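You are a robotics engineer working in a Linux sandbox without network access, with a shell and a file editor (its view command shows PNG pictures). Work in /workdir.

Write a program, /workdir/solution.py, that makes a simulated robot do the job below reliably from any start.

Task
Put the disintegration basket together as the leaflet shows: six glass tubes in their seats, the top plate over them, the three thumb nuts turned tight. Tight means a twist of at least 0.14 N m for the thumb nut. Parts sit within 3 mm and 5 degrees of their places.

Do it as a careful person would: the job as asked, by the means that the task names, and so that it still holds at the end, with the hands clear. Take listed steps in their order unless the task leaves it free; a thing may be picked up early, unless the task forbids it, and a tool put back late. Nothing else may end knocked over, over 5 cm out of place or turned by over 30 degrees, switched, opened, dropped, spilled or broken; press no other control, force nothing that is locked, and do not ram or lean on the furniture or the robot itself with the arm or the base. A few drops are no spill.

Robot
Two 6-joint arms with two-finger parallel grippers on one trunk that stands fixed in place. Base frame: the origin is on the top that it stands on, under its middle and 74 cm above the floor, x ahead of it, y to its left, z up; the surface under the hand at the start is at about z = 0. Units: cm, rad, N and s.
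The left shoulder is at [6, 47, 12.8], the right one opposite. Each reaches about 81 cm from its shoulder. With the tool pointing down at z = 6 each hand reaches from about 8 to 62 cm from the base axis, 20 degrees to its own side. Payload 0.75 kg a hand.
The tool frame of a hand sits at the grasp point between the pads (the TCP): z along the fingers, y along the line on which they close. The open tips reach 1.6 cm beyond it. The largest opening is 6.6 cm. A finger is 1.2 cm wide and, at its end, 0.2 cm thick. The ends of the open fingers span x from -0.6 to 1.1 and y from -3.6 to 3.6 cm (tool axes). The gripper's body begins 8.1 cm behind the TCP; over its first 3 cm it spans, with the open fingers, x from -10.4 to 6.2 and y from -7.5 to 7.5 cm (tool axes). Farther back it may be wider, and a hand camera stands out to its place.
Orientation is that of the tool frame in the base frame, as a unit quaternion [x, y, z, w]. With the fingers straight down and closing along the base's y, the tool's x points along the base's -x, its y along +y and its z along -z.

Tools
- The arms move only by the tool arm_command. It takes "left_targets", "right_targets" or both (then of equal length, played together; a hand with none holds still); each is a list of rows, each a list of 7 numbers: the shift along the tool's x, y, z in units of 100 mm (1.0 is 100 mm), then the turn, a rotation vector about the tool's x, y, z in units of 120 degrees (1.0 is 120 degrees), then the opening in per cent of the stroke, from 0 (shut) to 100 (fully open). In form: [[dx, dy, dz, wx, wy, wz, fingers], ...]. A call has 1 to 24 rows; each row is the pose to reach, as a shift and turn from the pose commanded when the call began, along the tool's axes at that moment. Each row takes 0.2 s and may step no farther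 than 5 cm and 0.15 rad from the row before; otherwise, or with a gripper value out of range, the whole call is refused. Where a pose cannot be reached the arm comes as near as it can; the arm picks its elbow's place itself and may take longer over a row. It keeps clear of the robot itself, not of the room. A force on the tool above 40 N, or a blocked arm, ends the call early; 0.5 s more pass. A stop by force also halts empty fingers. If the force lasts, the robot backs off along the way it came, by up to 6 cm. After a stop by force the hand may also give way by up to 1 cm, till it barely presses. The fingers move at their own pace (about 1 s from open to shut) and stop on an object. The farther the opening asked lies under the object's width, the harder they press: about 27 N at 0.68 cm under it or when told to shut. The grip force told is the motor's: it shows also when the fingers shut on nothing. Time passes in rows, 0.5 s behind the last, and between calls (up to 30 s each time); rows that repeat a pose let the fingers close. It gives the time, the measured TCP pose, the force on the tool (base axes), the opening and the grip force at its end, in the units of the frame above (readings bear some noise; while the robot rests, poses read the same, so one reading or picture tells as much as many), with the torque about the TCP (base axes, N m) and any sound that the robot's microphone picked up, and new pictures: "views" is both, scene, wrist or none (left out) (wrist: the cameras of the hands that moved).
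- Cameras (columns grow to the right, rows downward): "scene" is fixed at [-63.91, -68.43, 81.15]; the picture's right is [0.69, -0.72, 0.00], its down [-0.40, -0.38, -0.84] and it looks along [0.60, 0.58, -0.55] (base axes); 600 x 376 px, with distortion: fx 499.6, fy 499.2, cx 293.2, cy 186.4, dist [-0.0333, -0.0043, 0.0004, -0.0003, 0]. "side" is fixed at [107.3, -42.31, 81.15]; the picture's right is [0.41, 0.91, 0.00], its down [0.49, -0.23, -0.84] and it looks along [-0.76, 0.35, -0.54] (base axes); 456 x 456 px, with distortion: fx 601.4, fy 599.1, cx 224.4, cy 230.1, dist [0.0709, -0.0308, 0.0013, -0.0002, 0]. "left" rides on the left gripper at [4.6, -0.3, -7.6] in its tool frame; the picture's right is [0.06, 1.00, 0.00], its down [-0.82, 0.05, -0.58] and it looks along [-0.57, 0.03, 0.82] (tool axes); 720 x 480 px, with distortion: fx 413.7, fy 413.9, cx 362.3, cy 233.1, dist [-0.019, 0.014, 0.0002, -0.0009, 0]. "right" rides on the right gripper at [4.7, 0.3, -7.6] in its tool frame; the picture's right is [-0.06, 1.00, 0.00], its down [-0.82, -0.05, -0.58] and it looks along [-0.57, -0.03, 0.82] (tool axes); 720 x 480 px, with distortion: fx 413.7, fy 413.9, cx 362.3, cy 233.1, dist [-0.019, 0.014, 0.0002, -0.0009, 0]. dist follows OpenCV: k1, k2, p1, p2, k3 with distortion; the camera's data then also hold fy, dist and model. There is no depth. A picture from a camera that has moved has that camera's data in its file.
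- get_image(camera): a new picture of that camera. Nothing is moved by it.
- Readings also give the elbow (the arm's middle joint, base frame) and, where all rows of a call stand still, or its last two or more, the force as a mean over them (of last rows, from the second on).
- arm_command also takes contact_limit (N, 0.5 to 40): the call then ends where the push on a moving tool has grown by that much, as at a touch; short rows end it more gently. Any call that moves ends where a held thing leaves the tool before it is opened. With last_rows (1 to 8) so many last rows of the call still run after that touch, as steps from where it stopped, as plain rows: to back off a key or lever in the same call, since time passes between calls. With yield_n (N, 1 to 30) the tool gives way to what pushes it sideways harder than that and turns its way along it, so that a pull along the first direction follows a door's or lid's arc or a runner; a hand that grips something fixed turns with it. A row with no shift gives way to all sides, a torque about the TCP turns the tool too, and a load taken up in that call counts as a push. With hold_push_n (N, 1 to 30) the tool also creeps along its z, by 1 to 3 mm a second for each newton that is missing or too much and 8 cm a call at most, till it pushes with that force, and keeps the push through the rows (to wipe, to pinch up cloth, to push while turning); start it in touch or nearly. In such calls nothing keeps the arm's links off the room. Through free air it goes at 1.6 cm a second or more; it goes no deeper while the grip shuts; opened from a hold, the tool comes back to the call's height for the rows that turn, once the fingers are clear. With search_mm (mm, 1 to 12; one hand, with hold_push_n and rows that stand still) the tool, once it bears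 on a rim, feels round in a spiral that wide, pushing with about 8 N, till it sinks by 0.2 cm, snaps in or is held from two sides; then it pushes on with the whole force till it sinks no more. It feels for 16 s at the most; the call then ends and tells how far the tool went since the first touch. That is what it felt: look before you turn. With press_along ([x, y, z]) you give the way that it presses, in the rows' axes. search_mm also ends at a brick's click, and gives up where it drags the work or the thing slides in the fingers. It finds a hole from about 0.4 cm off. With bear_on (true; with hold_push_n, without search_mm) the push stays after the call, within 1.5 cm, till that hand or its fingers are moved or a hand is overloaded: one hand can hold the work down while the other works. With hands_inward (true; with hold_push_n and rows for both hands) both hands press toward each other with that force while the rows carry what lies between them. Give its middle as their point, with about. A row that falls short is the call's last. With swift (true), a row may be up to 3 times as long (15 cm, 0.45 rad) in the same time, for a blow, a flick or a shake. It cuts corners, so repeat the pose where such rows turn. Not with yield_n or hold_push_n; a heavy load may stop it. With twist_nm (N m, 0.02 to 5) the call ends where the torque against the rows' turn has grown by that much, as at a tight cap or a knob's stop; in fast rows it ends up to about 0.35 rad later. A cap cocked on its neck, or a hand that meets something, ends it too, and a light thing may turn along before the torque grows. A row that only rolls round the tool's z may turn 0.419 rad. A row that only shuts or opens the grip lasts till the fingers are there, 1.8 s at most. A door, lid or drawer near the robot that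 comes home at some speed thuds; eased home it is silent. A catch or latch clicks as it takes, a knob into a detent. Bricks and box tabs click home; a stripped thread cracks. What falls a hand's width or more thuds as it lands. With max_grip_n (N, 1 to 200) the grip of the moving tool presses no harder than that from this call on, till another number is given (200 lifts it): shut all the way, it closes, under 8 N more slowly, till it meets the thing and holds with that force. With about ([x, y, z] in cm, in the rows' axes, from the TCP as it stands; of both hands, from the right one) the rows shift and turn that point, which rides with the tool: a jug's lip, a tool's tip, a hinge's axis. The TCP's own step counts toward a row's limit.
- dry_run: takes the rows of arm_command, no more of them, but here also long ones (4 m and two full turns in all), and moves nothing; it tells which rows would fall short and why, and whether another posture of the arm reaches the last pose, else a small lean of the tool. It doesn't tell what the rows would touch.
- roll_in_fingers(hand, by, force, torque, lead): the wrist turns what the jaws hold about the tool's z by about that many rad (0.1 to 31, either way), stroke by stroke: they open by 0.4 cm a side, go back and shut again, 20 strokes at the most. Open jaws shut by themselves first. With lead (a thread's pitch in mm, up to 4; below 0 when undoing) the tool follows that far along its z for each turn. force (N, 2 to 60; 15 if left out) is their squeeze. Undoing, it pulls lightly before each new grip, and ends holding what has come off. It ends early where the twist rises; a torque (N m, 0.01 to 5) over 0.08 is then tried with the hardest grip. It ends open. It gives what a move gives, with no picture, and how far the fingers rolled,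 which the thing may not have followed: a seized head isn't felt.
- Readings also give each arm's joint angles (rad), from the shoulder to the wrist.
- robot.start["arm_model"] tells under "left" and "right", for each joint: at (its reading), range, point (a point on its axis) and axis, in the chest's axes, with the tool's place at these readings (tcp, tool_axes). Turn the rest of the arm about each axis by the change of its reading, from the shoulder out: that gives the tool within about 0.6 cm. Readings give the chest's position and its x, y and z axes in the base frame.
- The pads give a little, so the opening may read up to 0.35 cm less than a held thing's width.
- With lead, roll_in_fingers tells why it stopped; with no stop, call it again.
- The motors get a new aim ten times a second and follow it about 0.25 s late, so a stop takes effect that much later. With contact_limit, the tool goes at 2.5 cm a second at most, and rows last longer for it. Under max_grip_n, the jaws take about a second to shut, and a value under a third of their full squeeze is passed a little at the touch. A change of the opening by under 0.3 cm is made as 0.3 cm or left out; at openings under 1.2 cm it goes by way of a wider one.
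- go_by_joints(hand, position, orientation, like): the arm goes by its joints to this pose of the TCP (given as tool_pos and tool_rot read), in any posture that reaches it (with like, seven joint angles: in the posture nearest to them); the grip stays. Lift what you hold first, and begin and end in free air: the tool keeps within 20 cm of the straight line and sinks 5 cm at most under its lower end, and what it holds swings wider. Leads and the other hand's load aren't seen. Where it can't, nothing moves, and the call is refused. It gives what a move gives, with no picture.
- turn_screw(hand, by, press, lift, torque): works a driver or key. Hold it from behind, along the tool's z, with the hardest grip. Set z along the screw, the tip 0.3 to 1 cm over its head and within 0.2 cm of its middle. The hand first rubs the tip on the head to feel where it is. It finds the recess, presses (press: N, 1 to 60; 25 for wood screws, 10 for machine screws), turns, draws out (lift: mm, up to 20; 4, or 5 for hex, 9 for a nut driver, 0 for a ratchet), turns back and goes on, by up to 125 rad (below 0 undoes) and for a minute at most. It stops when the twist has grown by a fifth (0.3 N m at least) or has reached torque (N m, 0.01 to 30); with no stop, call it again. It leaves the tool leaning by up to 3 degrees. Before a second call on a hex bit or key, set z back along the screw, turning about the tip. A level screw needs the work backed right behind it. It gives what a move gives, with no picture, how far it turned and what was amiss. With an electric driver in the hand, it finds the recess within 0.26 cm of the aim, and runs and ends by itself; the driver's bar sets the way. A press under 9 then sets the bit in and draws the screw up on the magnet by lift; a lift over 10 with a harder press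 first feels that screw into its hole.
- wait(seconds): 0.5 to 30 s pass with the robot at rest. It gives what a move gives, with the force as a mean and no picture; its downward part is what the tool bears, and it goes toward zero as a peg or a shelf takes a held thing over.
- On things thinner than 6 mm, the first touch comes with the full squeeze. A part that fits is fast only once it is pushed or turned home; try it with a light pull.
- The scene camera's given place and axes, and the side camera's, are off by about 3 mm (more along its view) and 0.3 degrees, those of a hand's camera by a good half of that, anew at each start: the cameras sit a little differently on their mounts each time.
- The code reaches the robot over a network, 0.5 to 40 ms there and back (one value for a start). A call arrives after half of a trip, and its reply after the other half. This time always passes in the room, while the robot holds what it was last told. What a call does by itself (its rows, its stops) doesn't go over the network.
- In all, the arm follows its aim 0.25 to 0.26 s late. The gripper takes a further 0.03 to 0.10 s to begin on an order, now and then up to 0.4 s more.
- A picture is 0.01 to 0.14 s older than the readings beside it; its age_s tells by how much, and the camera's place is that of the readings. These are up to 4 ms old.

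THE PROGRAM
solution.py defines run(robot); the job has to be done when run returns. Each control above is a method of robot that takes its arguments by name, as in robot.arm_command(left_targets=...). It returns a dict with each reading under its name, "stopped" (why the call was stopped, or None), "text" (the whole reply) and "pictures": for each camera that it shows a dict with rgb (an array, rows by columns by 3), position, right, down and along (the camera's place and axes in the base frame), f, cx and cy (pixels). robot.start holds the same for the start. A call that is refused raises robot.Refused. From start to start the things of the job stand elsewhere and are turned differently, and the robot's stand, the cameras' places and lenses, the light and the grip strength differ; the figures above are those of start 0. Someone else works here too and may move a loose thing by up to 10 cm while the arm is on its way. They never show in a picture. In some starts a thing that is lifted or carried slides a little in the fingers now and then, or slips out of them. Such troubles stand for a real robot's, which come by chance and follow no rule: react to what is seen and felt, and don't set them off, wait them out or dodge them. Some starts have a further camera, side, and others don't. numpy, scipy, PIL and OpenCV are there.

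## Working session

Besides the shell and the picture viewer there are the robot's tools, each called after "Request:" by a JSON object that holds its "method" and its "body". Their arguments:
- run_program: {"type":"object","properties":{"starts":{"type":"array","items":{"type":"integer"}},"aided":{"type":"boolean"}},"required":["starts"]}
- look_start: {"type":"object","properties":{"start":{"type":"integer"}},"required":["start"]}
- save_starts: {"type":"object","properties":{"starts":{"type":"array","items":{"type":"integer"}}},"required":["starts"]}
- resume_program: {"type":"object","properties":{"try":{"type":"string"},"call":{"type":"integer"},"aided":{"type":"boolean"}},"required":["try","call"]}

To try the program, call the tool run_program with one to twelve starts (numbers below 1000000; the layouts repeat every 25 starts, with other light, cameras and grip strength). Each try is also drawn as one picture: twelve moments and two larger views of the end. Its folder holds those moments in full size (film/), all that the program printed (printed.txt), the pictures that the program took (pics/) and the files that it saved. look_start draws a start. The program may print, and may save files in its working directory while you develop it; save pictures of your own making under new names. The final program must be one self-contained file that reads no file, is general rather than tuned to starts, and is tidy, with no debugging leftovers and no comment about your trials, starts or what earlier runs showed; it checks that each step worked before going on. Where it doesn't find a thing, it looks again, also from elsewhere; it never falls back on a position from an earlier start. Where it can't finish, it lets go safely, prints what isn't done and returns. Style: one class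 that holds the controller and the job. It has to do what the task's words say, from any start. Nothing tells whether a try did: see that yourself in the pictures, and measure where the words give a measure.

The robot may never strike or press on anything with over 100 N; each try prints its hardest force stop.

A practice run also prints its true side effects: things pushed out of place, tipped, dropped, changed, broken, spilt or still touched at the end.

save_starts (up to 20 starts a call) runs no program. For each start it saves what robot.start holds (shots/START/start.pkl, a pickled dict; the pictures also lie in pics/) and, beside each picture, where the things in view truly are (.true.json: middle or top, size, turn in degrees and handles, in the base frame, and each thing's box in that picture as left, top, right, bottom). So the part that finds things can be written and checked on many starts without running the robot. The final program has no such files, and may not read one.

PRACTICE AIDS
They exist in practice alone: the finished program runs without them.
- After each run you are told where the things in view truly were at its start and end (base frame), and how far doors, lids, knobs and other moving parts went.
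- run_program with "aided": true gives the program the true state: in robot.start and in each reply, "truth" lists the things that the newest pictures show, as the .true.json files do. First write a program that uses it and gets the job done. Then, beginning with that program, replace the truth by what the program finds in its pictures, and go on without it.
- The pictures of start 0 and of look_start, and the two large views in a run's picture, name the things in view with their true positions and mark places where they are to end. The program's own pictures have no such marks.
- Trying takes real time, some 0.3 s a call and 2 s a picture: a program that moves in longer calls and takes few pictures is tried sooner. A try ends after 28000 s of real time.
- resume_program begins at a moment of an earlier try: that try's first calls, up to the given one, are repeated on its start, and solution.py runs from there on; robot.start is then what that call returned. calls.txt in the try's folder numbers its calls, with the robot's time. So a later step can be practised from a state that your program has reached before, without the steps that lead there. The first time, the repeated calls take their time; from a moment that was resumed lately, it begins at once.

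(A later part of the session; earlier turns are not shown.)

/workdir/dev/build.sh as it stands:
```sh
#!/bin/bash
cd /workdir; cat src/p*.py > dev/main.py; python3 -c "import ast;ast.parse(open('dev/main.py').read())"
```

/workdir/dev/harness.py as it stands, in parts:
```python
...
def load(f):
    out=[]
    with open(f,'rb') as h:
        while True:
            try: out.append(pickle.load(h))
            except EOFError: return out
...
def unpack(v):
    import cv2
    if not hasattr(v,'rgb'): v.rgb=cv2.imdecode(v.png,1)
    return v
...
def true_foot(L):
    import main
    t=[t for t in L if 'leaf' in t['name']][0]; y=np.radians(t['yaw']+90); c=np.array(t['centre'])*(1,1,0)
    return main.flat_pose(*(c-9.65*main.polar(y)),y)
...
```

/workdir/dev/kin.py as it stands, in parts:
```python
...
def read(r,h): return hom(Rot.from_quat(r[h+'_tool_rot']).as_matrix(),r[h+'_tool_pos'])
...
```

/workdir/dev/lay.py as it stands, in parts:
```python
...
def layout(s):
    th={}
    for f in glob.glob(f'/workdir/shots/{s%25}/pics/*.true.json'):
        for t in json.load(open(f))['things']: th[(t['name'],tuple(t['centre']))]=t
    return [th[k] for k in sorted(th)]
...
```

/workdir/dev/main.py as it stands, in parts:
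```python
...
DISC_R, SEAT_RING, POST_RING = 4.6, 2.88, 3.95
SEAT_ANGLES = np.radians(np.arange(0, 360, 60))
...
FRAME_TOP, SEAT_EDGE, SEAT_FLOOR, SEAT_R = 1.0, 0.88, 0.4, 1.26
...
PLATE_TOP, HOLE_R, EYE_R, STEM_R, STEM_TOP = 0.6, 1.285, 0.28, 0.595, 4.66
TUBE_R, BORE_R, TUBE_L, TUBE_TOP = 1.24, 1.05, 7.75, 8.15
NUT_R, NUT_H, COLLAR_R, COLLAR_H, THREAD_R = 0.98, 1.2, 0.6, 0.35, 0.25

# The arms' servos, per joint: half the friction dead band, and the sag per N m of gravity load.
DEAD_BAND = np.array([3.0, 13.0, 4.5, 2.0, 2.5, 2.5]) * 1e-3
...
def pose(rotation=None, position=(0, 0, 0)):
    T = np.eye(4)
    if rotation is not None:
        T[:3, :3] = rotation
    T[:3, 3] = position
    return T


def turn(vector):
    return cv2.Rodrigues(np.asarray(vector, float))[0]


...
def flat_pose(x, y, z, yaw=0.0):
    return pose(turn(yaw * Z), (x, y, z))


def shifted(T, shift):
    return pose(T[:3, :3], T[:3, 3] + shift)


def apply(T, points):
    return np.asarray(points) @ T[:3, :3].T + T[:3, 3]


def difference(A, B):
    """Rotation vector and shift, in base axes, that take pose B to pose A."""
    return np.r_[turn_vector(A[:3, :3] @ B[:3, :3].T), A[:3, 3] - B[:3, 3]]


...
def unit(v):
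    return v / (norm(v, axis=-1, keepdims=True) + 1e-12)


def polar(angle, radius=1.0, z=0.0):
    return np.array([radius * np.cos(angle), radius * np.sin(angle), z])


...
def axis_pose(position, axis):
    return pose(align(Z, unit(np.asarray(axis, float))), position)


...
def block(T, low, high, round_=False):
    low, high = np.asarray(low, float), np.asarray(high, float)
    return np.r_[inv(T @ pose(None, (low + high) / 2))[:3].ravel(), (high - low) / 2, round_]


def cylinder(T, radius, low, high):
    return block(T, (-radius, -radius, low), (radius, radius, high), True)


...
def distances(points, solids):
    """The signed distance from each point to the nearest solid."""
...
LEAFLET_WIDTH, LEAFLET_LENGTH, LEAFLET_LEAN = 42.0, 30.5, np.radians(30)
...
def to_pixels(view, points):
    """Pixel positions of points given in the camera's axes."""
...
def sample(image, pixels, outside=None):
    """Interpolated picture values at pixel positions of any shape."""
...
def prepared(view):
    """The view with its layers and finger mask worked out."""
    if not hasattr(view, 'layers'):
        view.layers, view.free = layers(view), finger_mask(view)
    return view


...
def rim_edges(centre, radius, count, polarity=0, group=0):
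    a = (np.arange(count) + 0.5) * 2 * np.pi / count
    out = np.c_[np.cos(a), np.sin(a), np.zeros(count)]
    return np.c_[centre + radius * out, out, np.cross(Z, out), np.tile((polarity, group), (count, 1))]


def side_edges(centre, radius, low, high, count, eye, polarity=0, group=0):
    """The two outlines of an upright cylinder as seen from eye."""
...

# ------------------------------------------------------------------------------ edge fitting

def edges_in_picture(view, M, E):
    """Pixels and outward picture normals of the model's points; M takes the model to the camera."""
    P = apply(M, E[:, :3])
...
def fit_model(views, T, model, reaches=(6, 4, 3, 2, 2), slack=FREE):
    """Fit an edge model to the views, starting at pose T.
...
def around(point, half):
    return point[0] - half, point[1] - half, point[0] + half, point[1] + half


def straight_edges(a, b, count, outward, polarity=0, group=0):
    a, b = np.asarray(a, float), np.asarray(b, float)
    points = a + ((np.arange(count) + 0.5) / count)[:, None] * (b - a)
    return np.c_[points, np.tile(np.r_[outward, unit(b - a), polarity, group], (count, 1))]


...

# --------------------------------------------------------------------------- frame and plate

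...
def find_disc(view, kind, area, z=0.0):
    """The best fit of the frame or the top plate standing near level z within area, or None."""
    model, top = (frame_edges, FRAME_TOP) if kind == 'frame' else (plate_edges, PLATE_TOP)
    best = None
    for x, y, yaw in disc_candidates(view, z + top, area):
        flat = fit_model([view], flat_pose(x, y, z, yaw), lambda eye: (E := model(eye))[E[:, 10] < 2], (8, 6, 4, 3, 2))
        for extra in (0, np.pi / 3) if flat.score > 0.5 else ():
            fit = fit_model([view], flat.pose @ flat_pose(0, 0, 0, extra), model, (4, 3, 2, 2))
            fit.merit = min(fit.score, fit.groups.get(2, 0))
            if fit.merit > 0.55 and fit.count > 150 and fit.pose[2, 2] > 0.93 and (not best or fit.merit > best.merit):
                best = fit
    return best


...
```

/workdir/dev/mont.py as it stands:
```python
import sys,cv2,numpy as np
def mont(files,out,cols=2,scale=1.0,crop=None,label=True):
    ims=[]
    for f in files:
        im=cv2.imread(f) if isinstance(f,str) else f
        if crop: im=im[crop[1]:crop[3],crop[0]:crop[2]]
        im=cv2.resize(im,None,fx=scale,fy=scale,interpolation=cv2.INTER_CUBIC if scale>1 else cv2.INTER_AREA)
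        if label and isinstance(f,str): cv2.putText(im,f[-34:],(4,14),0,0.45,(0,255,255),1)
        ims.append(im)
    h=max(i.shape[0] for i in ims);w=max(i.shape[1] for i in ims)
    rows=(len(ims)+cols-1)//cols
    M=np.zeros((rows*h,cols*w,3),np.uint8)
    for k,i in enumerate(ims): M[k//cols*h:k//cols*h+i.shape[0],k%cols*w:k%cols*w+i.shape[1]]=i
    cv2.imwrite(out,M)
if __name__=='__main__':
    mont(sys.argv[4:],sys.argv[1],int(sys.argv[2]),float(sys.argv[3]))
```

Request:
{"method": "run_program", "body": {"starts": [1,4,10,14,21,22,23,24], "aided": true}}

```text
start 1: the program ran to its end; ended at 109 s after 96 calls; force stops 0; side effects: none; picture: runs/018_start1/film.png
truly, at the start (base frame, cm): basket frame middle [23.5, 9.5, 4.6], turned 28.0 degrees; basket tube middle [12.0, 32.9, 1.7], turned 49.0 degrees; basket tube middle [15.4, 28.8, 4.7], turned 45.0 degrees; basket tube middle [15.9, 14.2, 1.2], turned 1.0 degrees; basket tube middle [31.3, 38.5, 1.2], turned -72.0 degrees; basket tube middle [21.4, 34.1, 4.7], turned -126.0 degrees; basket tube middle [31.2, 31.4, 1.3], turned -87.0 degrees; basket top plate middle [18.1, -11.4, 3.2], turned -55.0 degrees; thumb nut middle [14.2, -31.1, 0.6], turned -164.0 degrees; thumb nut middle [18.2, -26.6, 1.4], turned -82.0 degrees; thumb nut middle [21.2, -22.2, 1.4], turned -82.0 degrees; basket leaflet middle [43.3, -0.3, 13.3], turned -93.0 degrees; top plate holder middle [16.8, -19.3, 0.4], turned -82.0 degrees; basket tube holder middle [20.4, 28.6, 1.0], turned -89.0 degrees
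truly, at the end (base frame, cm): basket frame middle [23.5, 9.5, 4.6], turned 28.0 degrees; basket tube middle [12.0, 32.9, 1.7], turned 49.0 degrees; basket tube middle [15.4, 28.8, 4.7], turned 45.0 degrees; basket tube middle [15.9, 14.2, 1.2], turned 1.0 degrees; basket tube middle [31.3, 38.5, 1.2], turned -72.0 degrees; basket tube middle [21.4, 34.1, 4.7], turned -126.0 degrees; basket tube middle [31.2, 31.4, 1.3], turned -87.0 degrees; basket top plate middle [18.1, -11.4, 3.2], turned -55.0 degrees; thumb nut middle [14.2, -31.1, 0.6], turned -164.0 degrees; thumb nut middle [18.2, -26.6, 1.4], turned -82.0 degrees; thumb nut middle [21.2, -22.2, 1.4], turned -82.0 degrees; basket tube holder middle [20.4, 28.6, 1.0], turned -89.0 degrees; top plate holder middle [16.8, -19.3, 0.4], turned -82.0 degrees; basket leaflet middle [43.3, -0.3, 13.3], turned -93.0 degrees
checkpoint cal call 40
err [-0.71 -0.04] 17 [True, True] 40

start 4: the program ran to its end; ended at 104 s after 86 calls; force stops 0; side effects: none; picture: runs/018_start4/film.png
truly, at the start (base frame, cm): basket frame middle [21.5, 2.0, 4.6], turned -98.0 degrees; basket tube middle [3.1, 32.7, 3.9], turned -149.0 degrees; basket tube middle [19.9, 34.4, 3.9], turned 99.0 degrees; basket tube middle [5.3, 12.7, 1.3], turned 104.0 degrees; basket tube middle [14.7, 34.3, 3.9], turned -19.0 degrees; basket tube middle [8.3, 23.1, 4.7], turned 78.0 degrees; basket tube middle [20.9, 9.7, 1.9], turned -135.0 degrees; basket top plate middle [16.1, -18.5, 3.2], turned 36.0 degrees; thumb nut middle [1.6, -34.0, 0.6], turned -168.0 degrees; thumb nut middle [18.3, -32.7, 1.4], turned -85.0 degrees; thumb nut middle [17.0, -28.8, 1.4], turned -121.0 degrees; basket leaflet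 middle [39.9, -2.4, 13.3], turned -91.0 degrees; top plate holder middle [17.3, -25.3, 0.4], turned -85.0 degrees; label tape roll middle [59.0, 49.0, 1.0], turned -90.0 degrees; basket tube holder middle [14.3, 22.4, 1.0], turned -79.0 degrees
truly, at the end (base frame, cm): basket frame middle [21.5, 2.0, 4.6], turned -98.0 degrees; basket tube middle [3.1, 32.7, 3.9], turned -149.0 degrees; basket tube middle [19.9, 34.4, 3.9], turned 99.0 degrees; basket tube middle [5.3, 12.7, 1.3], turned 104.0 degrees; basket tube middle [14.7, 34.3, 3.9], turned -19.0 degrees; basket tube middle [8.3, 23.1, 4.7], turned 78.0 degrees; basket tube middle [20.9, 9.7, 1.9], turned -135.0 degrees; basket top plate middle [16.1, -18.5, 3.2], turned 36.0 degrees; thumb nut middle [1.6, -34.0, 0.6], turned -168.0 degrees; thumb nut middle [18.3, -32.7, 1.4], turned -85.0 degrees; thumb nut middle [17.0, -28.8, 1.4], turned -121.0 degrees; top plate holder middle [17.3, -25.3, 0.4], turned -85.0 degrees; basket tube holder middle [14.3, 22.4, 1.0], turned -79.0 degrees; basket leaflet middle [39.9, -2.4, 13.3], turned -91.0 degrees
checkpoint cal call 38
err [-0.32 -0.18] 16 [True, True] 38

start 10: the program ran to its end; ended at 110 s after 86 calls; force stops 0; side effects: none; picture: runs/018_start10/film.png
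truly, at the start (base frame, cm): basket frame middle [24.9, -6.5, 4.6], turned -12.0 degrees; basket tube middle [8.1, 31.9, 3.9], turned -178.0 degrees; basket tube middle [15.7, 8.1, 3.9], turned 142.0 degrees; basket tube middle [28.9, 32.1, 1.3], turned -9.0 degrees; basket tube middle [23.6, 25.1, 4.7], turned -93.0 degrees; basket tube middle [21.9, 17.3, 4.7], turned -85.0 degrees; basket tube middle [25.2, 8.3, 3.9], turned -36.0 degrees; basket top plate middle [24.5, -19.4, 3.1], turned -103.0 degrees; thumb nut middle [18.4, -37.7, 1.0], turned -154.0 degrees; thumb nut middle [18.7, -41.2, 0.6], turned -6.0 degrees; thumb nut middle [35.3, -36.0, 0.6], turned -137.0 degrees; basket leaflet middle [44.0, -10.9, 13.3], turned -95.0 degrees; basket tube holder middle [19.7, 19.5, 1.0], turned -93.0 degrees; top plate holder middle [19.4, -25.7, 0.4], turned -68.0 degrees
truly, at the end (base frame, cm): basket frame middle [24.9, -6.5, 4.6], turned -12.0 degrees; basket tube middle [8.1, 31.9, 3.9], turned -178.0 degrees; basket tube middle [15.7, 8.1, 3.9], turned 142.0 degrees; basket tube middle [28.9, 32.1, 1.3], turned -9.0 degrees; basket tube middle [23.6, 25.1, 4.7], turned -93.0 degrees; basket tube middle [21.9, 17.3, 4.7], turned -85.0 degrees; basket tube middle [25.2, 8.3, 3.9], turned -36.0 degrees; basket top plate middle [24.5, -19.4, 3.1], turned -103.0 degrees; thumb nut middle [18.4, -37.7, 1.0], turned -154.0 degrees; thumb nut middle [18.7, -41.2, 0.6], turned -6.0 degrees; thumb nut middle [35.3, -36.0, 0.6], turned -137.0 degrees; top plate holder middle [19.4, -25.7, 0.4], turned -68.0 degrees; basket tube holder middle [19.7, 19.5, 1.0], turned -93.0 degrees; basket leaflet middle [44.0, -10.9, 13.3], turned -95.0 degrees
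checkpoint cal call 38
err [-0.36 -0.2 ] 16 [True, True] 38

start 14: the program ran to its end; ended at 106 s after 86 calls; force stops 0; side effects: none; picture: runs/018_start14/film.png
truly, at the start (base frame, cm): basket frame middle [20.9, 5.5, 4.6], turned -111.0 degrees; basket tube middle [7.5, 34.1, 3.9], turned 92.0 degrees; basket tube middle [18.2, 14.3, 1.2], turned 178.0 degrees; basket tube middle [20.0, 34.1, 4.7], turned 167.0 degrees; basket tube middle [24.7, 17.9, 3.9], turned -134.0 degrees; basket tube middle [23.6, 28.5, 4.7], turned -90.0 degrees; basket tube middle [20.8, 39.3, 3.9], turned -87.0 degrees; basket top plate middle [21.6, -10.4, 3.2], turned -56.0 degrees; thumb nut middle [16.6, -31.5, 0.6], turned -98.0 degrees; thumb nut middle [19.6, -29.6, 0.6], turned -46.0 degrees; thumb nut middle [24.7, -26.7, 1.4], turned 110.0 degrees; basket leaflet middle [46.2, 9.8, 13.3], turned -79.0 degrees; top plate holder middle [21.7, -18.0, 0.4], turned -102.0 degrees; basket tube holder middle [20.0, 28.5, 1.0], turned -90.0 degrees
truly, at the end (base frame, cm): basket frame middle [20.9, 5.5, 4.6], turned -111.0 degrees; basket tube middle [7.5, 34.1, 3.9], turned 92.0 degrees; basket tube middle [18.2, 14.3, 1.2], turned 178.0 degrees; basket tube middle [20.0, 34.1, 4.7], turned 167.0 degrees; basket tube middle [24.7, 17.9, 3.9], turned -134.0 degrees; basket tube middle [23.6, 28.5, 4.7], turned -90.0 degrees; basket tube middle [20.8, 39.3, 3.9], turned -87.0 degrees; basket top plate middle [21.6, -10.4, 3.2], turned -56.0 degrees; thumb nut middle [16.6, -31.5, 0.6], turned -98.0 degrees; thumb nut middle [19.6, -29.6, 0.6], turned -46.0 degrees; thumb nut middle [24.7, -26.7, 1.4], turned 110.0 degrees; basket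 tube holder middle [20.0, 28.5, 1.0], turned -90.0 degrees; top plate holder middle [21.7, -18.0, 0.4], turned -102.0 degrees; basket leaflet middle [46.2, 9.8, 13.3], turned -79.0 degrees
checkpoint cal call 38
err [0.47 0.13] 16 [True, True] 38

start 21: the program ran to its end; ended at 108 s after 94 calls; force stops 0; side effects: none; picture: runs/018_start21/film.png
truly, at the start (base frame, cm): basket frame middle [25.0, -9.6, 4.6], turned -119.0 degrees; basket tube middle [13.7, 31.7, 1.2], turned -168.0 degrees; basket tube middle [9.9, 6.1, 1.3], turned 123.0 degrees; basket tube middle [18.0, 12.7, 4.7], turned -90.0 degrees; basket tube middle [30.9, 29.4, 1.2], turned -61.0 degrees; basket tube middle [23.6, 18.5, 4.7], turned -90.0 degrees; basket tube middle [30.9, 14.3, 1.3], turned 90.0 degrees; basket top plate middle [26.8, -23.7, 3.2], turned 12.0 degrees; thumb nut middle [10.8, -33.9, 0.6], turned -134.0 degrees; thumb nut middle [22.0, -36.7, 1.4], turned -88.0 degrees; thumb nut middle [17.0, -27.7, 1.4], turned -24.0 degrees; basket leaflet middle [44.7, 2.7, 13.3], turned -91.0 degrees; basket tube holder middle [20.0, 18.5, 1.0], turned -90.0 degrees; top plate holder middle [21.4, -29.3, 0.4], turned -88.0 degrees
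truly, at the end (base frame, cm): basket frame middle [25.0, -9.6, 4.6], turned -119.0 degrees; basket tube middle [13.7, 31.7, 1.2], turned -168.0 degrees; basket tube middle [9.9, 6.1, 1.3], turned 123.0 degrees; basket tube middle [18.0, 12.7, 4.7], turned -90.0 degrees; basket tube middle [30.9, 29.4, 1.2], turned -61.0 degrees; basket tube middle [23.6, 18.5, 4.7], turned -90.0 degrees; basket tube middle [30.9, 14.3, 1.3], turned 90.0 degrees; basket top plate middle [26.8, -23.7, 3.2], turned 12.0 degrees; thumb nut middle [10.8, -33.9, 0.6], turned -134.0 degrees; thumb nut middle [22.0, -36.7, 1.4], turned -88.0 degrees; thumb nut middle [17.0, -27.7, 1.4], turned -24.0 degrees; top plate holder middle [21.4, -29.3, 0.4], turned -88.0 degrees; basket tube holder middle [20.0, 18.5, 1.0], turned -90.0 degrees; basket leaflet middle [44.7, 2.7, 13.3], turned -91.0 degrees
checkpoint cal call 38
err [-0.73 -0.14] 16 [True, True] 38

start 22: the program ran to its end; ended at 107 s after 88 calls; force stops 0; side effects: none; picture: runs/018_start22/film.png
truly, at the start (base frame, cm): basket frame middle [14.4, 8.4, 4.6], turned -113.0 degrees; basket tube middle [9.5, 32.3, 3.9], turned -92.0 degrees; basket tube middle [18.5, 30.6, 4.7], turned -171.0 degrees; basket tube middle [14.6, 17.6, 3.9], turned 169.0 degrees; basket tube middle [23.6, 34.3, 4.7], turned -90.0 degrees; basket tube middle [8.8, 27.4, 1.2], turned -88.0 degrees; basket tube middle [31.5, 27.1, 1.2], turned 91.0 degrees; basket top plate middle [12.6, -16.4, 3.0], turned -147.0 degrees; thumb nut middle [6.5, -29.5, 0.6], turned -106.0 degrees; thumb nut middle [24.4, -18.5, 1.4], turned -140.0 degrees; thumb nut middle [24.0, -24.0, 1.4], turned -90.0 degrees; basket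 leaflet middle [46.4, -6.6, 13.3], turned -92.0 degrees; top plate holder middle [20.0, -20.5, 0.4], turned -90.0 degrees; basket tube holder middle [20.0, 28.5, 1.0], turned -90.0 degrees; label tape roll middle [64.0, 54.0, 1.0], turned -90.0 degrees
truly, at the end (base frame, cm): basket frame middle [14.4, 8.4, 4.6], turned -113.0 degrees; basket tube middle [9.5, 32.3, 3.9], turned -92.0 degrees; basket tube middle [18.5, 30.6, 4.7], turned -171.0 degrees; basket tube middle [14.6, 17.6, 3.9], turned 169.0 degrees; basket tube middle [23.6, 34.3, 4.7], turned -90.0 degrees; basket tube middle [8.8, 27.4, 1.2], turned -88.0 degrees; basket tube middle [31.5, 27.1, 1.2], turned 91.0 degrees; basket top plate middle [12.6, -16.4, 3.0], turned -147.0 degrees; thumb nut middle [6.5, -29.5, 0.6], turned -106.0 degrees; thumb nut middle [24.4, -18.5, 1.4], turned -140.0 degrees; thumb nut middle [24.0, -24.0, 1.4], turned -90.0 degrees; basket tube holder middle [20.0, 28.5, 1.0], turned -90.0 degrees; top plate holder middle [20.0, -20.5, 0.4], turned -90.0 degrees; basket leaflet middle [46.4, -6.6, 13.3], turned -92.0 degrees
checkpoint cal call 40
err [ 0.25 -0.02] 17 [True, True] 40

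start 23: the program ran to its end; ended at 105 s after 86 calls; force stops 0; side effects: none; picture: runs/018_start23/film.png
truly, at the start (base frame, cm): basket frame middle [15.6, -5.1, 4.6], turned 20.0 degrees; basket tube middle [-8.9, 26.3, 1.3], turned -180.0 degrees; basket tube middle [4.8, 21.4, 1.3], turned -80.0 degrees; basket tube middle [16.1, 17.9, 4.7], turned -78.0 degrees; basket tube middle [18.6, 29.3, 4.7], turned -90.0 degrees; basket tube middle [20.9, 22.8, 4.7], turned 85.0 degrees; basket tube middle [19.5, 12.5, 3.9], turned 45.0 degrees; basket top plate middle [19.8, -19.4, 3.2], turned -28.0 degrees; thumb nut middle [1.7, -29.2, 0.6], turned 130.0 degrees; thumb nut middle [10.4, -19.3, 1.4], turned -119.0 degrees; thumb nut middle [15.4, -31.4, 1.4], turned 36.0 degrees; basket leaflet middle [39.0, 9.4, 13.3], turned -91.0 degrees; top plate holder middle [15.1, -26.6, 0.4], turned -93.0 degrees; basket tube holder middle [15.0, 23.5, 1.0], turned -90.0 degrees; label tape roll middle [59.0, 49.0, 1.0], turned -90.0 degrees
truly, at the end (base frame, cm): basket frame middle [15.6, -5.1, 4.6], turned 20.0 degrees; basket tube middle [-8.9, 26.3, 1.3], turned -180.0 degrees; basket tube middle [4.8, 21.4, 1.3], turned -80.0 degrees; basket tube middle [16.1, 17.9, 4.7], turned -78.0 degrees; basket tube middle [18.6, 29.3, 4.7], turned -90.0 degrees; basket tube middle [20.9, 22.8, 4.7], turned 85.0 degrees; basket tube middle [19.5, 12.5, 3.9], turned 45.0 degrees; basket top plate middle [19.8, -19.4, 3.2], turned -28.0 degrees; thumb nut middle [1.7, -29.2, 0.6], turned 130.0 degrees; thumb nut middle [10.4, -19.3, 1.4], turned -119.0 degrees; thumb nut middle [15.4, -31.4, 1.4], turned 36.0 degrees; top plate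 holder middle [15.1, -26.6, 0.4], turned -93.0 degrees; basket tube holder middle [15.0, 23.5, 1.0], turned -90.0 degrees; basket leaflet middle [39.0, 9.4, 13.3], turned -91.0 degrees
checkpoint cal call 38
err [0.53 0.03] 16 [True, True] 38

start 24: the program ran to its end; ended at 103 s after 86 calls; force stops 0; side effects: none; picture: runs/018_start24/film.png
truly, at the start (base frame, cm): basket frame middle [16.3, 2.7, 4.6], turned -47.0 degrees; basket tube middle [-0.6, 33.8, 3.9], turned 40.0 degrees; basket tube middle [17.4, 33.6, 3.9], turned 164.0 degrees; basket tube middle [17.1, 10.3, 1.9], turned -2.0 degrees; basket tube middle [21.6, 33.5, 3.9], turned -179.0 degrees; basket tube middle [20.2, 21.4, 4.7], turned 54.0 degrees; basket tube middle [22.7, 9.5, 1.2], turned -157.0 degrees; basket top plate middle [16.2, -15.8, 2.9], turned -126.0 degrees; thumb nut middle [4.0, -30.2, 0.6], turned 140.0 degrees; thumb nut middle [20.9, -25.6, 1.4], turned -31.0 degrees; thumb nut middle [21.3, -32.4, 1.4], turned 73.0 degrees; basket leaflet middle [43.7, -4.9, 13.3], turned -99.0 degrees; basket tube holder middle [15.0, 23.5, 1.0], turned -90.0 degrees; top plate holder middle [15.9, -27.0, 0.4], turned -92.0 degrees; label tape roll middle [59.0, 49.0, 1.0], turned -90.0 degrees
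truly, at the end (base frame, cm): basket frame middle [16.3, 2.7, 4.6], turned -47.0 degrees; basket tube middle [-0.6, 33.8, 3.9], turned 40.0 degrees; basket tube middle [17.4, 33.6, 3.9], turned 164.0 degrees; basket tube middle [17.1, 10.3, 1.9], turned -2.0 degrees; basket tube middle [21.6, 33.5, 3.9], turned -179.0 degrees; basket tube middle [20.2, 21.4, 4.7], turned 54.0 degrees; basket tube middle [22.7, 9.5, 1.2], turned -157.0 degrees; basket top plate middle [16.2, -15.8, 2.9], turned -126.0 degrees; thumb nut middle [4.0, -30.2, 0.6], turned 140.0 degrees; thumb nut middle [20.9, -25.6, 1.4], turned -31.0 degrees; thumb nut middle [21.3, -32.4, 1.4], turned 73.0 degrees; top plate holder middle [15.9, -27.0, 0.4], turned -92.0 degrees; basket tube holder middle [15.0, 23.5, 1.0], turned -90.0 degrees; basket leaflet middle [43.7, -4.9, 13.3], turned -99.0 degrees
checkpoint cal call 38
err [0.38 0.08] 16 [True, True] 38
```

```bash
cd /workdir; cat >> dev/harness.py <<'E'
DATA={s:f'/workdir/runs/017_start{s}' for s in (0,6,15,17)}; DATA.update({s:f'/workdir/runs/018_start{s}' for s in (1,4,10,14,21,22,23,24)})
def views(s,tags=('cal','survey')):
    V=pickle.load(open(DATA[s]+'/views.pkl','rb'))
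    return [unpack(v) for v in V if (v.tag if isinstance(v.tag,str) else v.tag[0]) in tags]
def shift(s):
    import lay
    d,_=pickle.load(open(DATA[s]+'/ck_cal.pkl','rb'))
    return np.r_[d['frame'].pose[:2,3]-[t['centre'] for t in lay.layout(s) if t['name']=='basket frame'][0][:2],0]
E
cat > /tmp/lf.py <<'E'
import sys; sys.path.insert(0,'/workdir/dev')
import mont,glob,cv2,pickle,lay
from main import *
from harness import *
from scipy.optimize import minimize
ims=[]
for s in (23,4):
    V=[prepared(v) for v in views(s)]
    F=shifted(true_foot(lay.layout(s)),shift(s))
    def rect(x,step,ext=((-20,20),(1,29))):
        T=F@pose(None,(x[0],0,0))@flat_pose(0,0,0,x[2]/50)@pose(turn(np.radians(x[1])*Y))
        u,w=np.meshgrid(-np.arange(*ext[0],step),np.arange(*ext[1],step)[::-1])
        P=apply(T,np.stack([0*u,u,w],-1)); out=[]
        for v in V:
            c=apply(inv(v.pose),P); px=to_pixels(v,c); ok=sample(v.free,px,0)*(c[...,2]>3)*(np.abs(c[...,0]/c[...,2])<1)
            if ok.mean()>0.05: out.append((sample(v.layers,px)[...,0],ok))
        return out
    def cost(x):
        o=rect(x,0.2); I=np.array([a-cv2.GaussianBlur(a,(0,0),6) for a,_ in o]); W=np.array([b for _,b in o])
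        m=(I*W).sum(0)/(W.sum(0)+1e-3)
        return (np.minimum(np.abs(I-m),30)*W).sum()/W.sum()
    best=min(((a,b,0) for a in (-.5,0,.5,1) for b in (20,23,26,29,32)),key=cost)
    r=minimize(cost,best,method='Nelder-Mead',options=dict(maxfev=80,initial_simplex=np.array(best)+np.vstack([np.zeros(3),np.diag([.3,1.5,.5])]))); print(r.x,r.fun)
    o=rect(r.x,0.06,((-24,24),(-3,34))); m=sum(a*b for a,b in o)/(sum(b for a,b in o)+1e-3)
    ims.append(cv2.cvtColor(m.astype(np.uint8),cv2.COLOR_GRAY2BGR))
mont.mont(ims,'/workdir/v/a.png',2,1)
E
python3 /tmp/lf.py
```

```text
[-2.64076769e-02  2.97655569e+01  7.51836800e-02] 5.094536781311035
[-0.38513818 30.08112196  0.0638324 ] 5.342651844024658
```

View /workdir/v/a.png

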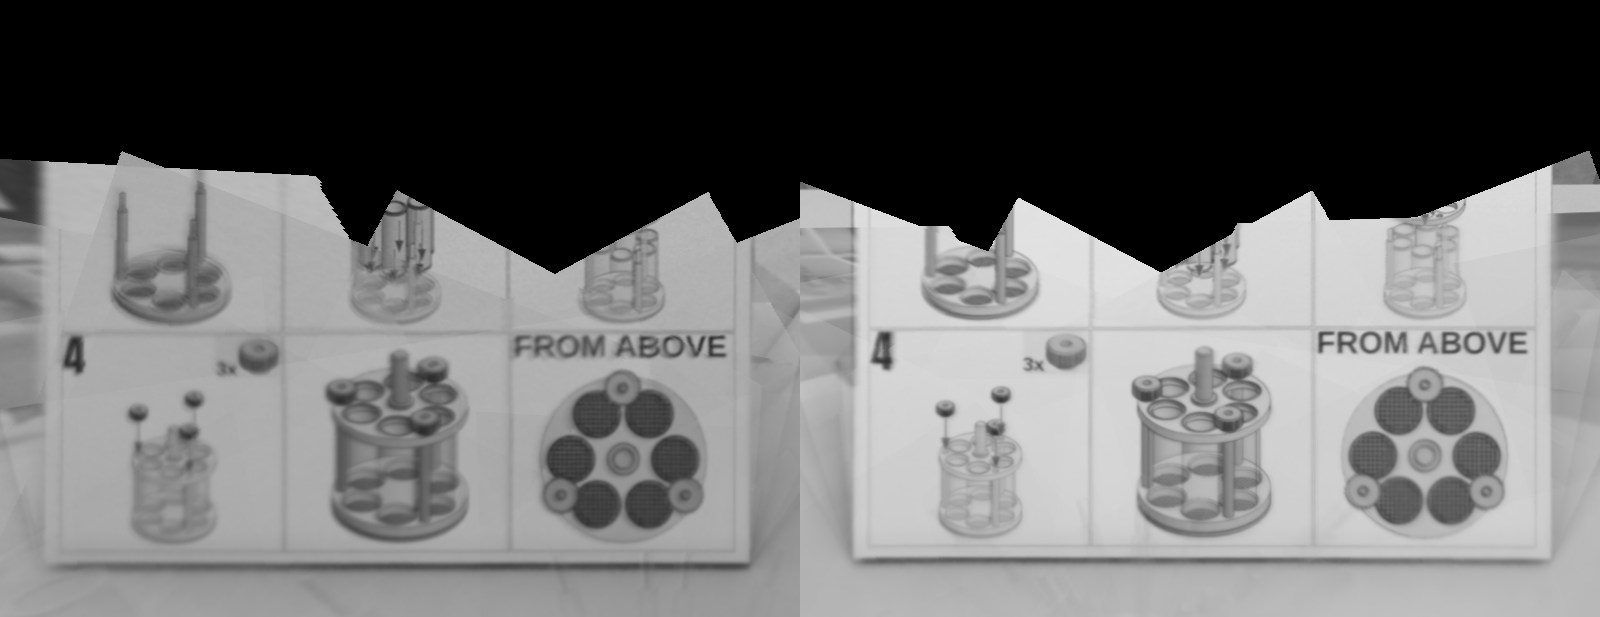

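```bash
cd /workdir; python3 - <<'E'
s=open('src/p3_vision.py').read()
i=s.index('# --------------------------------------------------------------------------- frame and plate')
open('src/p3_vision.py','w').write(s[:i].rstrip('\n')+'\n')
E
cat > src/p4_finding.py <<'E'


# ----------------------------------------------------------------------------- finding things

TABLE_AREA = (-14, -52, 48, 52)


def grid_points(area, step, z=0.0):
    x, y = np.meshgrid(np.arange(area[0], area[2], step), np.arange(area[1], area[3], step))
    return np.stack([x, y, np.full_like(x, z)], -1).astype(np.float32)


def top_down(view, z, area, step):
    """The view's layers on a grid at level z over area = (x0, y0, x1, y1), and where the grid is seen."""
    points = apply(inv(view.pose).astype(np.float32), grid_points(area, step, z))
    pixels = to_pixels(view, points)
    return sample(prepared(view).layers, pixels), sample(view.free, pixels, 0) * (points[..., 2] > 3)


def steepness(view, points):
    """A weight that falls from 1 as the line of sight to the points leaves the vertical."""
    way = view.pose[:3, 3] - points
    return np.exp(-(way[..., 0] ** 2 + way[..., 1] ** 2) / (0.6 * np.maximum(way[..., 2], 0.1)) ** 2)


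def mosaic(views, z, area, step, measure):
    """The mean over the views of a measure taken on their top-down pictures; 0 where none sees."""
    total = weights = 0
    for view in views:
        image, seen = top_down(view, z, area, step)
        weight = cv2.erode(seen, np.ones((5, 5))) * steepness(view, grid_points(area, step, z)).astype(np.float32)
        if weight.max() > 0.1:
            total, weights = total + weight * measure(image, weight > 0.1), weights + weight
    return total / (weights + 0.03) + np.zeros(grid_points(area, step).shape[:2], np.float32)


def blur(image, sigma):
    return cv2.GaussianBlur(image, (0, 0), sigma)


def edge_field(image, seen, floor):
    """The slopes of a picture along x and y, those well over floor cut down to length 1."""
    gx, gy = (cv2.Sobel(blur(image, 1.0), cv2.CV_32F, *d) / 8 for d in ((1, 0), (0, 1)))
    scale = (seen / (np.hypot(gx, gy) + floor)).astype(np.float32)
    return gx * scale, gy * scale


def match_edges(field, E, step):
    """How well the edge model fits a top-down edge field with its origin at each cell."""
    half = int(np.abs(E[:, :2]).max() / step) + 2
    cells = np.rint(E[:, :2] / step).astype(int) + half
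    merit = 0
    for axis, slope in enumerate(field):
        kernel = np.zeros((2 * half + 1,) * 2, np.float32)
        np.add.at(kernel, (cells[:, 1], cells[:, 0]), E[:, 3 + axis] * np.sign(E[:, 9]) / len(E))
        merit = merit + cv2.filter2D(slope, -1, kernel, borderType=cv2.BORDER_CONSTANT)
    return merit


def ring_mean(image, inner, outer, step):
    r = norm(grid_points(around((0, 0), int(outer / step + 1) * step), step), axis=2)[1:, 1:]
    kernel = ((r >= inner) & (r < outer)).astype(np.float32)
    return cv2.filter2D(image, -1, kernel / kernel.sum())


def peaks(merits, area, step, spacing, least, most):
    """The strongest local maxima of a stack of top-down maps: x, y, the map's number and the value."""
    merits = np.array(merits, np.float32)
    best = merits.max(0)
    rows, columns = np.nonzero((best >= cv2.dilate(best, np.ones((2 * int(spacing / step) + 1,) * 2))) & (best > least))
    return [(area[0] + columns[i] * step, area[1] + rows[i] * step, merits[:, rows[i], columns[i]].argmax(),
             best[rows[i], columns[i]]) for i in np.argsort(-best[rows, columns])[:most]]


def turned_edges(E, yaw):
    return np.c_[(E[:, :9].reshape(-1, 3) @ turn(yaw * Z).T).reshape(-1, 9), E[:, 9:]]


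def find_leaflet(views, step=0.2):
    """The pose of the dark line along the leaflet's lower edge, or None."""
    area = (14, -48, 56, 48)
    dark = mosaic(views, 0.05, area, step, lambda image, _: np.clip(
        cv2.morphologyEx(np.log(image[..., 0] + 10), cv2.MORPH_BLACKHAT, np.ones((1, 5))), 0, 0.2))
    yaws = np.radians(np.arange(-36, 36.1, 0.75))
    along = np.arange(-LEAFLET_WIDTH / 2, LEAFLET_WIDTH / 2, step)
    half = len(along) // 2 + 4
    merits = []
    for yaw in yaws:
        kernel = np.zeros((2 * half + 1,) * 2, np.float32)
        for off, share in ((0, 1), (-0.6, -0.5), (0.6, -0.5)):
            cells = np.rint((np.outer(along, polar(yaw + np.pi / 2)) + polar(yaw, off)) / step).astype(int) + half
            np.add.at(kernel, (cells[:, 1], cells[:, 0]), share / len(along))
        merits.append(cv2.filter2D(dark, -1, kernel, borderType=cv2.BORDER_CONSTANT))
    return next((flat_pose(x, y, 0, yaws[k]) for x, y, k, _ in peaks(merits, area, step, 1, 0.05, 1)), None)


def blueness(image, seen):
    share = image[..., 2] / (image[..., 0] + 30)
    return np.clip((share - np.median(share[seen])) / 0.25, 0, 1)


def find_boards(views, step=0.2):
    """The blue holders, as solids."""
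    blue = mosaic(views, BOARD_TOP, TABLE_AREA, step, blueness) > 0.4
    blue &= norm(grid_points(TABLE_AREA, step), axis=2) > 7
    mask = cv2.morphologyEx(blue.astype(np.uint8), cv2.MORPH_CLOSE, np.ones((3, 3)))
    mask = cv2.morphologyEx(mask, cv2.MORPH_OPEN, np.ones((3, 3)))
    boards = []
    for outline in cv2.findContours(mask, cv2.RETR_EXTERNAL, cv2.CHAIN_APPROX_SIMPLE)[0]:
        if cv2.contourArea(outline) * step ** 2 > 60:
            centre, size, angle = cv2.minAreaRect(outline)
            half = (np.array(size) + 0.5) * step / 2
            place = flat_pose(*(np.multiply(centre, step) + TABLE_AREA[:2]), 0, np.radians(angle))
            boards.append(block(place, (*-half, 0), (*half, BOARD_TOP)))
    return boards


def find_pegs(views, boards, step=0.2):
    """The white pegs on the holders: round, and unlike a nut without a hole."""
    white = mosaic(views, PEG_TOP, TABLE_AREA, step, lambda image, seen: 1 - blueness(image, seen))
    rough = mosaic(views, PEG_TOP, TABLE_AREA, step, roughness)
    merit = ring_mean(white, 0, 0.8, step) - ring_mean(white, 1.3, 1.8, step) - ring_mean(rough, 0, 0.45, step)
    spots = [np.array([x, y, 0.4]) for x, y, _, _ in peaks([merit], TABLE_AREA, step, 1.5, 0.3, 40)]
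    return [cylinder(flat_pose(*spot[:2], 0), PEG_R, 0, PEG_TOP) for spot in spots
            if distances(np.array([spot + polar(a, 1.2) for a in range(6)]), boards).max() < 0]


def roughness(image, seen):
    return np.hypot(*edge_field(np.log(image[..., 0] + 20), 1.0, 0.04))


def nut_candidates(views, area, z, step=0.125):
    """Places where something small and glinting lies on level z, with their merits."""
    rough = mosaic(views, z + 1.0, area, step, roughness)
    merit = ring_mean(rough, 0, 1.05, step) - ring_mean(rough, 1.4, 1.9, step)
    return [(np.array([x, y, z]), value) for x, y, _, value in peaks([merit], area, step, 1.2, 0.08, 30)]


def find_disc(view, kind, area, z=0.0, step=0.125):
    """The best fit of the frame or the top plate standing near level z within area, or None."""
    model, top = (frame_edges, FRAME_TOP) if kind == 'frame' else (plate_edges, PLATE_TOP)
    image, seen = top_down(view, z + top, area, step)
    field = edge_field(image[..., 0], seen, 1.5)
    outline = np.vstack([rim_edges(0 * Z, DISC_R, 120, -1)] + [rim_edges(polar(a, SEAT_RING), SEAT_R, 40, 1) for a in SEAT_ANGLES])
    yaws = np.radians(np.arange(0, 60, 7.5))
    best = None
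    for x, y, k, _ in peaks([match_edges(field, turned_edges(outline, yaw), step) for yaw in yaws], area, step, 2.3, 0.25, 4):
        flat = fit_model([view], flat_pose(x, y, z, yaws[k]), lambda eye: (E := model(eye))[E[:, 10] < 2], (8, 6, 4, 3, 2))
        for extra in (0, np.pi / 3) if flat.score > 0.5 else ():
            fit = fit_model([view], flat.pose @ flat_pose(0, 0, 0, extra), model, (4, 3, 2, 2))
            fit.merit = min(fit.score, fit.groups.get(2, 0))
            if fit.merit > 0.55 and fit.count > 150 and fit.pose[2, 2] > 0.93 and (not best or fit.merit > best.merit):
                best = fit
    return best


def tube_candidates(view, area, step=0.125):
    """Rough poses of standing and lying tubes that one view suggests, with their merits."""
    eye = view.pose[:3, 3]
    area = np.r_[np.maximum(area[:2], eye[:2] - 0.9 * eye[2]), np.minimum(area[2:], eye[:2] + 0.9 * eye[2])]
    if (area[2:] - area[:2]).min() < 3:
        return []
    image, seen = top_down(view, TUBE_TOP, area, step)
    ring = np.vstack([rim_edges(0 * Z, TUBE_R + 0.07, 48, -1), rim_edges(0 * Z, BORE_R - 0.07, 48, 1)])
    merit = match_edges(edge_field(image[..., 0] + 3 * image[..., 1], seen, 3.0), ring, step)
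    found = [(value, flat_pose(x, y, TUBE_TOP - TUBE_L)) for x, y, _, value in peaks([merit], area, step, 1.2, 0.35, 12)]
    image, seen = top_down(view, 1.5, area, 2 * step)
    field = edge_field(image[..., 1], seen, 1.0)
    corners = [np.array([x * TUBE_L / 2, y * TUBE_R, 0]) for x, y in ((1, -1), (1, 1), (-1, 1), (-1, -1), (1, -1))]
    bar = np.vstack([straight_edges(a, b, int(4 * norm(b - a)), unit(a + b), -1) for a, b in zip(corners, corners[1:])])
    yaws = np.radians(np.arange(0, 180, 7.5))
    merits = [match_edges(field, turned_edges(bar, yaw), 2 * step) for yaw in yaws]
    return found + [(value, axis_pose((x, y, 1.5) - polar(yaws[k], TUBE_L / 2), polar(yaws[k])))
                    for x, y, k, value in peaks(merits, area, 2 * step, 1.5, 0.35, 8)]
E
rm src/p4_parts.py
python3 - <<'E'
s=open('src/p3_vision.py').read()
s=s.replace('''

# ------------------------------------------------------------------------------ edge fitting
''','''

def facing(E, eye):
    """The points of a rim that lie on the side of the eye."""
    return E[(E[:, 3:6] * (eye - E[:, :3])).sum(1) > 0]


def tube_edges(eye):
    """Groups: 0 and 1 the outer and inner edge of the end that faces the eye, 2 sides, 3 the other end."""
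    near, far = (TUBE_L, 0.0) if eye[2] > TUBE_L / 2 else (0.0, TUBE_L)
    return np.vstack([rim_edges(near * Z, TUBE_R, 36, -2, 0), rim_edges(near * Z, BORE_R, 36, 2, 1),
                      facing(rim_edges(far * Z, TUBE_R, 36, 0, 3), eye), side_edges(0 * Z, TUBE_R, 0.4, TUBE_L - 0.4, 16, eye, 0, 2)])


def nut_edges(eye):
    """Groups: 0 the rim of the top face, 1 the threaded hole."""
    return np.vstack([rim_edges(NUT_H * Z, NUT_R - 0.08, 36, 0, 0), rim_edges(NUT_H * Z, THREAD_R, 16, 1, 1)])


# ------------------------------------------------------------------------------ edge fitting
''')
open('src/p3_vision.py','w').write(s)
s=open('src/p1_geometry.py').read()
s=s.replace("0.98, 1.2, 0.6, 0.35, 0.25\n","0.98, 1.2, 0.6, 0.35, 0.25\nBOARD_TOP, PEG_R, PEG_TOP = 0.8, 0.9, 2.0\n")
open('src/p1_geometry.py','w').write(s)
E
dev/build.sh; cat > /tmp/d1.py <<'E'
import sys; sys.path.insert(0,'/workdir/dev')
import mont,glob,cv2,pickle,lay,time
from main import *
from harness import *
np.set_printoptions(precision=1,suppress=True,linewidth=200)
ims=[]
for s in DATA:
    V=views(s); L=lay.layout(s); sh=shift(s); t=time.time()
    F=find_leaflet(V); T=shifted(true_foot(L),sh); t1=time.time()
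    B=find_boards(V); P=find_pegs(V,B); t2=time.time()
    C=sorted([c for z in (0,.8) for c in nut_candidates(V,TABLE_AREA,z) if (distances(c[0][None]*(1,1,0)+.4*Z,B)[0]<0)==(z>0)],key=lambda c:-c[1]); t3=time.time()
    N=np.array([t['centre'] for t in L if t['name']=='thumb nut'])+sh
    print(s,'leaf',None if F is None else difference(inv(T)@F,np.eye(4))[2:5]*(57,1,1),'boards',[2*b[12:14] for b in B],len(P),'nuts',' '.join('%.2f%s'%(v,'*' if norm((N-c)[:,:2],axis=1).min()<.6 else '') for c,v in C[:12]),'%.1f %.1f %.1f'%(t1-t,t2-t1,t3-t2))
    im=cv2.cvtColor(mosaic(V,1.5,TABLE_AREA,.2,lambda i,_:i[...,0]).astype(np.uint8),cv2.COLOR_GRAY2BGR)
    g=grid_points(TABLE_AREA,.2,.4); d=distances(g.reshape(-1,3),B+P).reshape(g.shape[:2]); im[abs(d)<.1]=(255,0,0)
    d=distances(g.reshape(-1,3)+Z,P).reshape(g.shape[:2]); im[abs(d)<.1]=(0,255,0)
    for c,v in C[:10]: cv2.circle(im,tuple(((c[:2]-TABLE_AREA[:2])/.2).astype(int).tolist()),7,(0,0,255),1)
    ims.append(im[::-1].copy())
mont.mont(ims,'/workdir/v/a.png',6,1)
E
python3 /tmp/d1.py
```

```text
0 leaf [-0.2  0.2 -0.2] boards [array([17.3, 12.5]), array([19.3, 12.9])] 0 nuts 0.39* 0.36 0.35 0.31 0.30* 0.29 0.29 0.29* 0.28 0.28 0.27 0.27 1.1 0.7 1.5
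6 leaf [-0.7  0.   0.3] boards [array([17.5, 12.1]), array([13.1, 11.3])] 0 nuts 0.45* 0.43* 0.41 0.41 0.36 0.30 0.29 0.29* 0.28 0.28 0.27 0.27 1.0 0.7 1.6
15 leaf [ 0.7 -0.  -0.1] boards [array([16.8, 11.2])] 0 nuts 0.39* 0.37* 0.34 0.32 0.31* 0.30 0.30 0.29 0.29 0.29 0.29 0.28 1.0 0.7 1.5
17 leaf [ 0.2 -0.2 -0.4] boards [array([12.3, 16.9]), array([19. , 12.8])] 0 nuts 0.47 0.42 0.41 0.40 0.39 0.38* 0.38 0.36 0.36 0.35 0.34 0.31 1.0 0.8 1.5
1 leaf [-0.   0.2  1.6] boards [array([17.1, 12.1]), array([13.1, 19.3])] 0 nuts 0.47 0.38* 0.38 0.37 0.37 0.35 0.34* 0.30 0.29 0.29 0.29 0.28 1.1 0.9 1.9
4 leaf [ 0.2 -0.1  0.4] boards [array([12.1, 17.2]), array([12.9, 19.1])] 0 nuts 0.44* 0.41* 0.40* 0.40 0.39 0.39 0.38 0.36 0.34 0.28 0.28 0.27 1.1 0.9 1.8
10 leaf [-0.2 -0.1  0.5] boards [array([17.3, 12.2]), array([13. , 19.4])] 0 nuts 0.39* 0.38* 0.37 0.33 0.33 0.30 0.30 0.30 0.28 0.27 0.27 0.27 1.1 0.9 1.8
14 leaf [-0.5 -0.1  0.5] boards [array([16.9, 11.9]), array([15.3, 11.2])] 0 nuts 0.39 0.39 0.38 0.36 0.35 0.35 0.33 0.32* 0.30 0.30 0.29 0.29 1.0 0.9 1.7
21 leaf [-0.5  0.1  0.1] boards [array([16.7, 11.9]), array([12.8, 18.9])] 0 nuts 0.38* 0.34 0.32* 0.32 0.31 0.31 0.31 0.30 0.29 0.29 0.29* 0.27 1.1 0.9 1.8
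22 leaf [0.5 0.1 1.9] boards [array([12.1, 17.1]), array([19.1, 12.7])] 0 nuts 0.37 0.37 0.37* 0.37 0.35* 0.35 0.35 0.33* 0.31 0.29 0.29 0.28 1.1 0.9 1.8
23 leaf [ 0.2 -0.1  0.2] boards [array([13.8, 17.1]), array([19.1, 12.9])] 0 nuts 0.37* 0.36* 0.35 0.33 0.30 0.29* 0.29 0.29 0.28 0.27 0.26 0.26 1.0 0.9 1.7
24 leaf [-0.  -0.2  0.1] boards [array([12.8, 18.2]), array([19.1, 13.1])] 0 nuts 0.40 0.39 0.38 0.37* 0.36 0.35 0.34 0.34* 0.32 0.31 0.31 0.30 1.0 0.9 1.7
```

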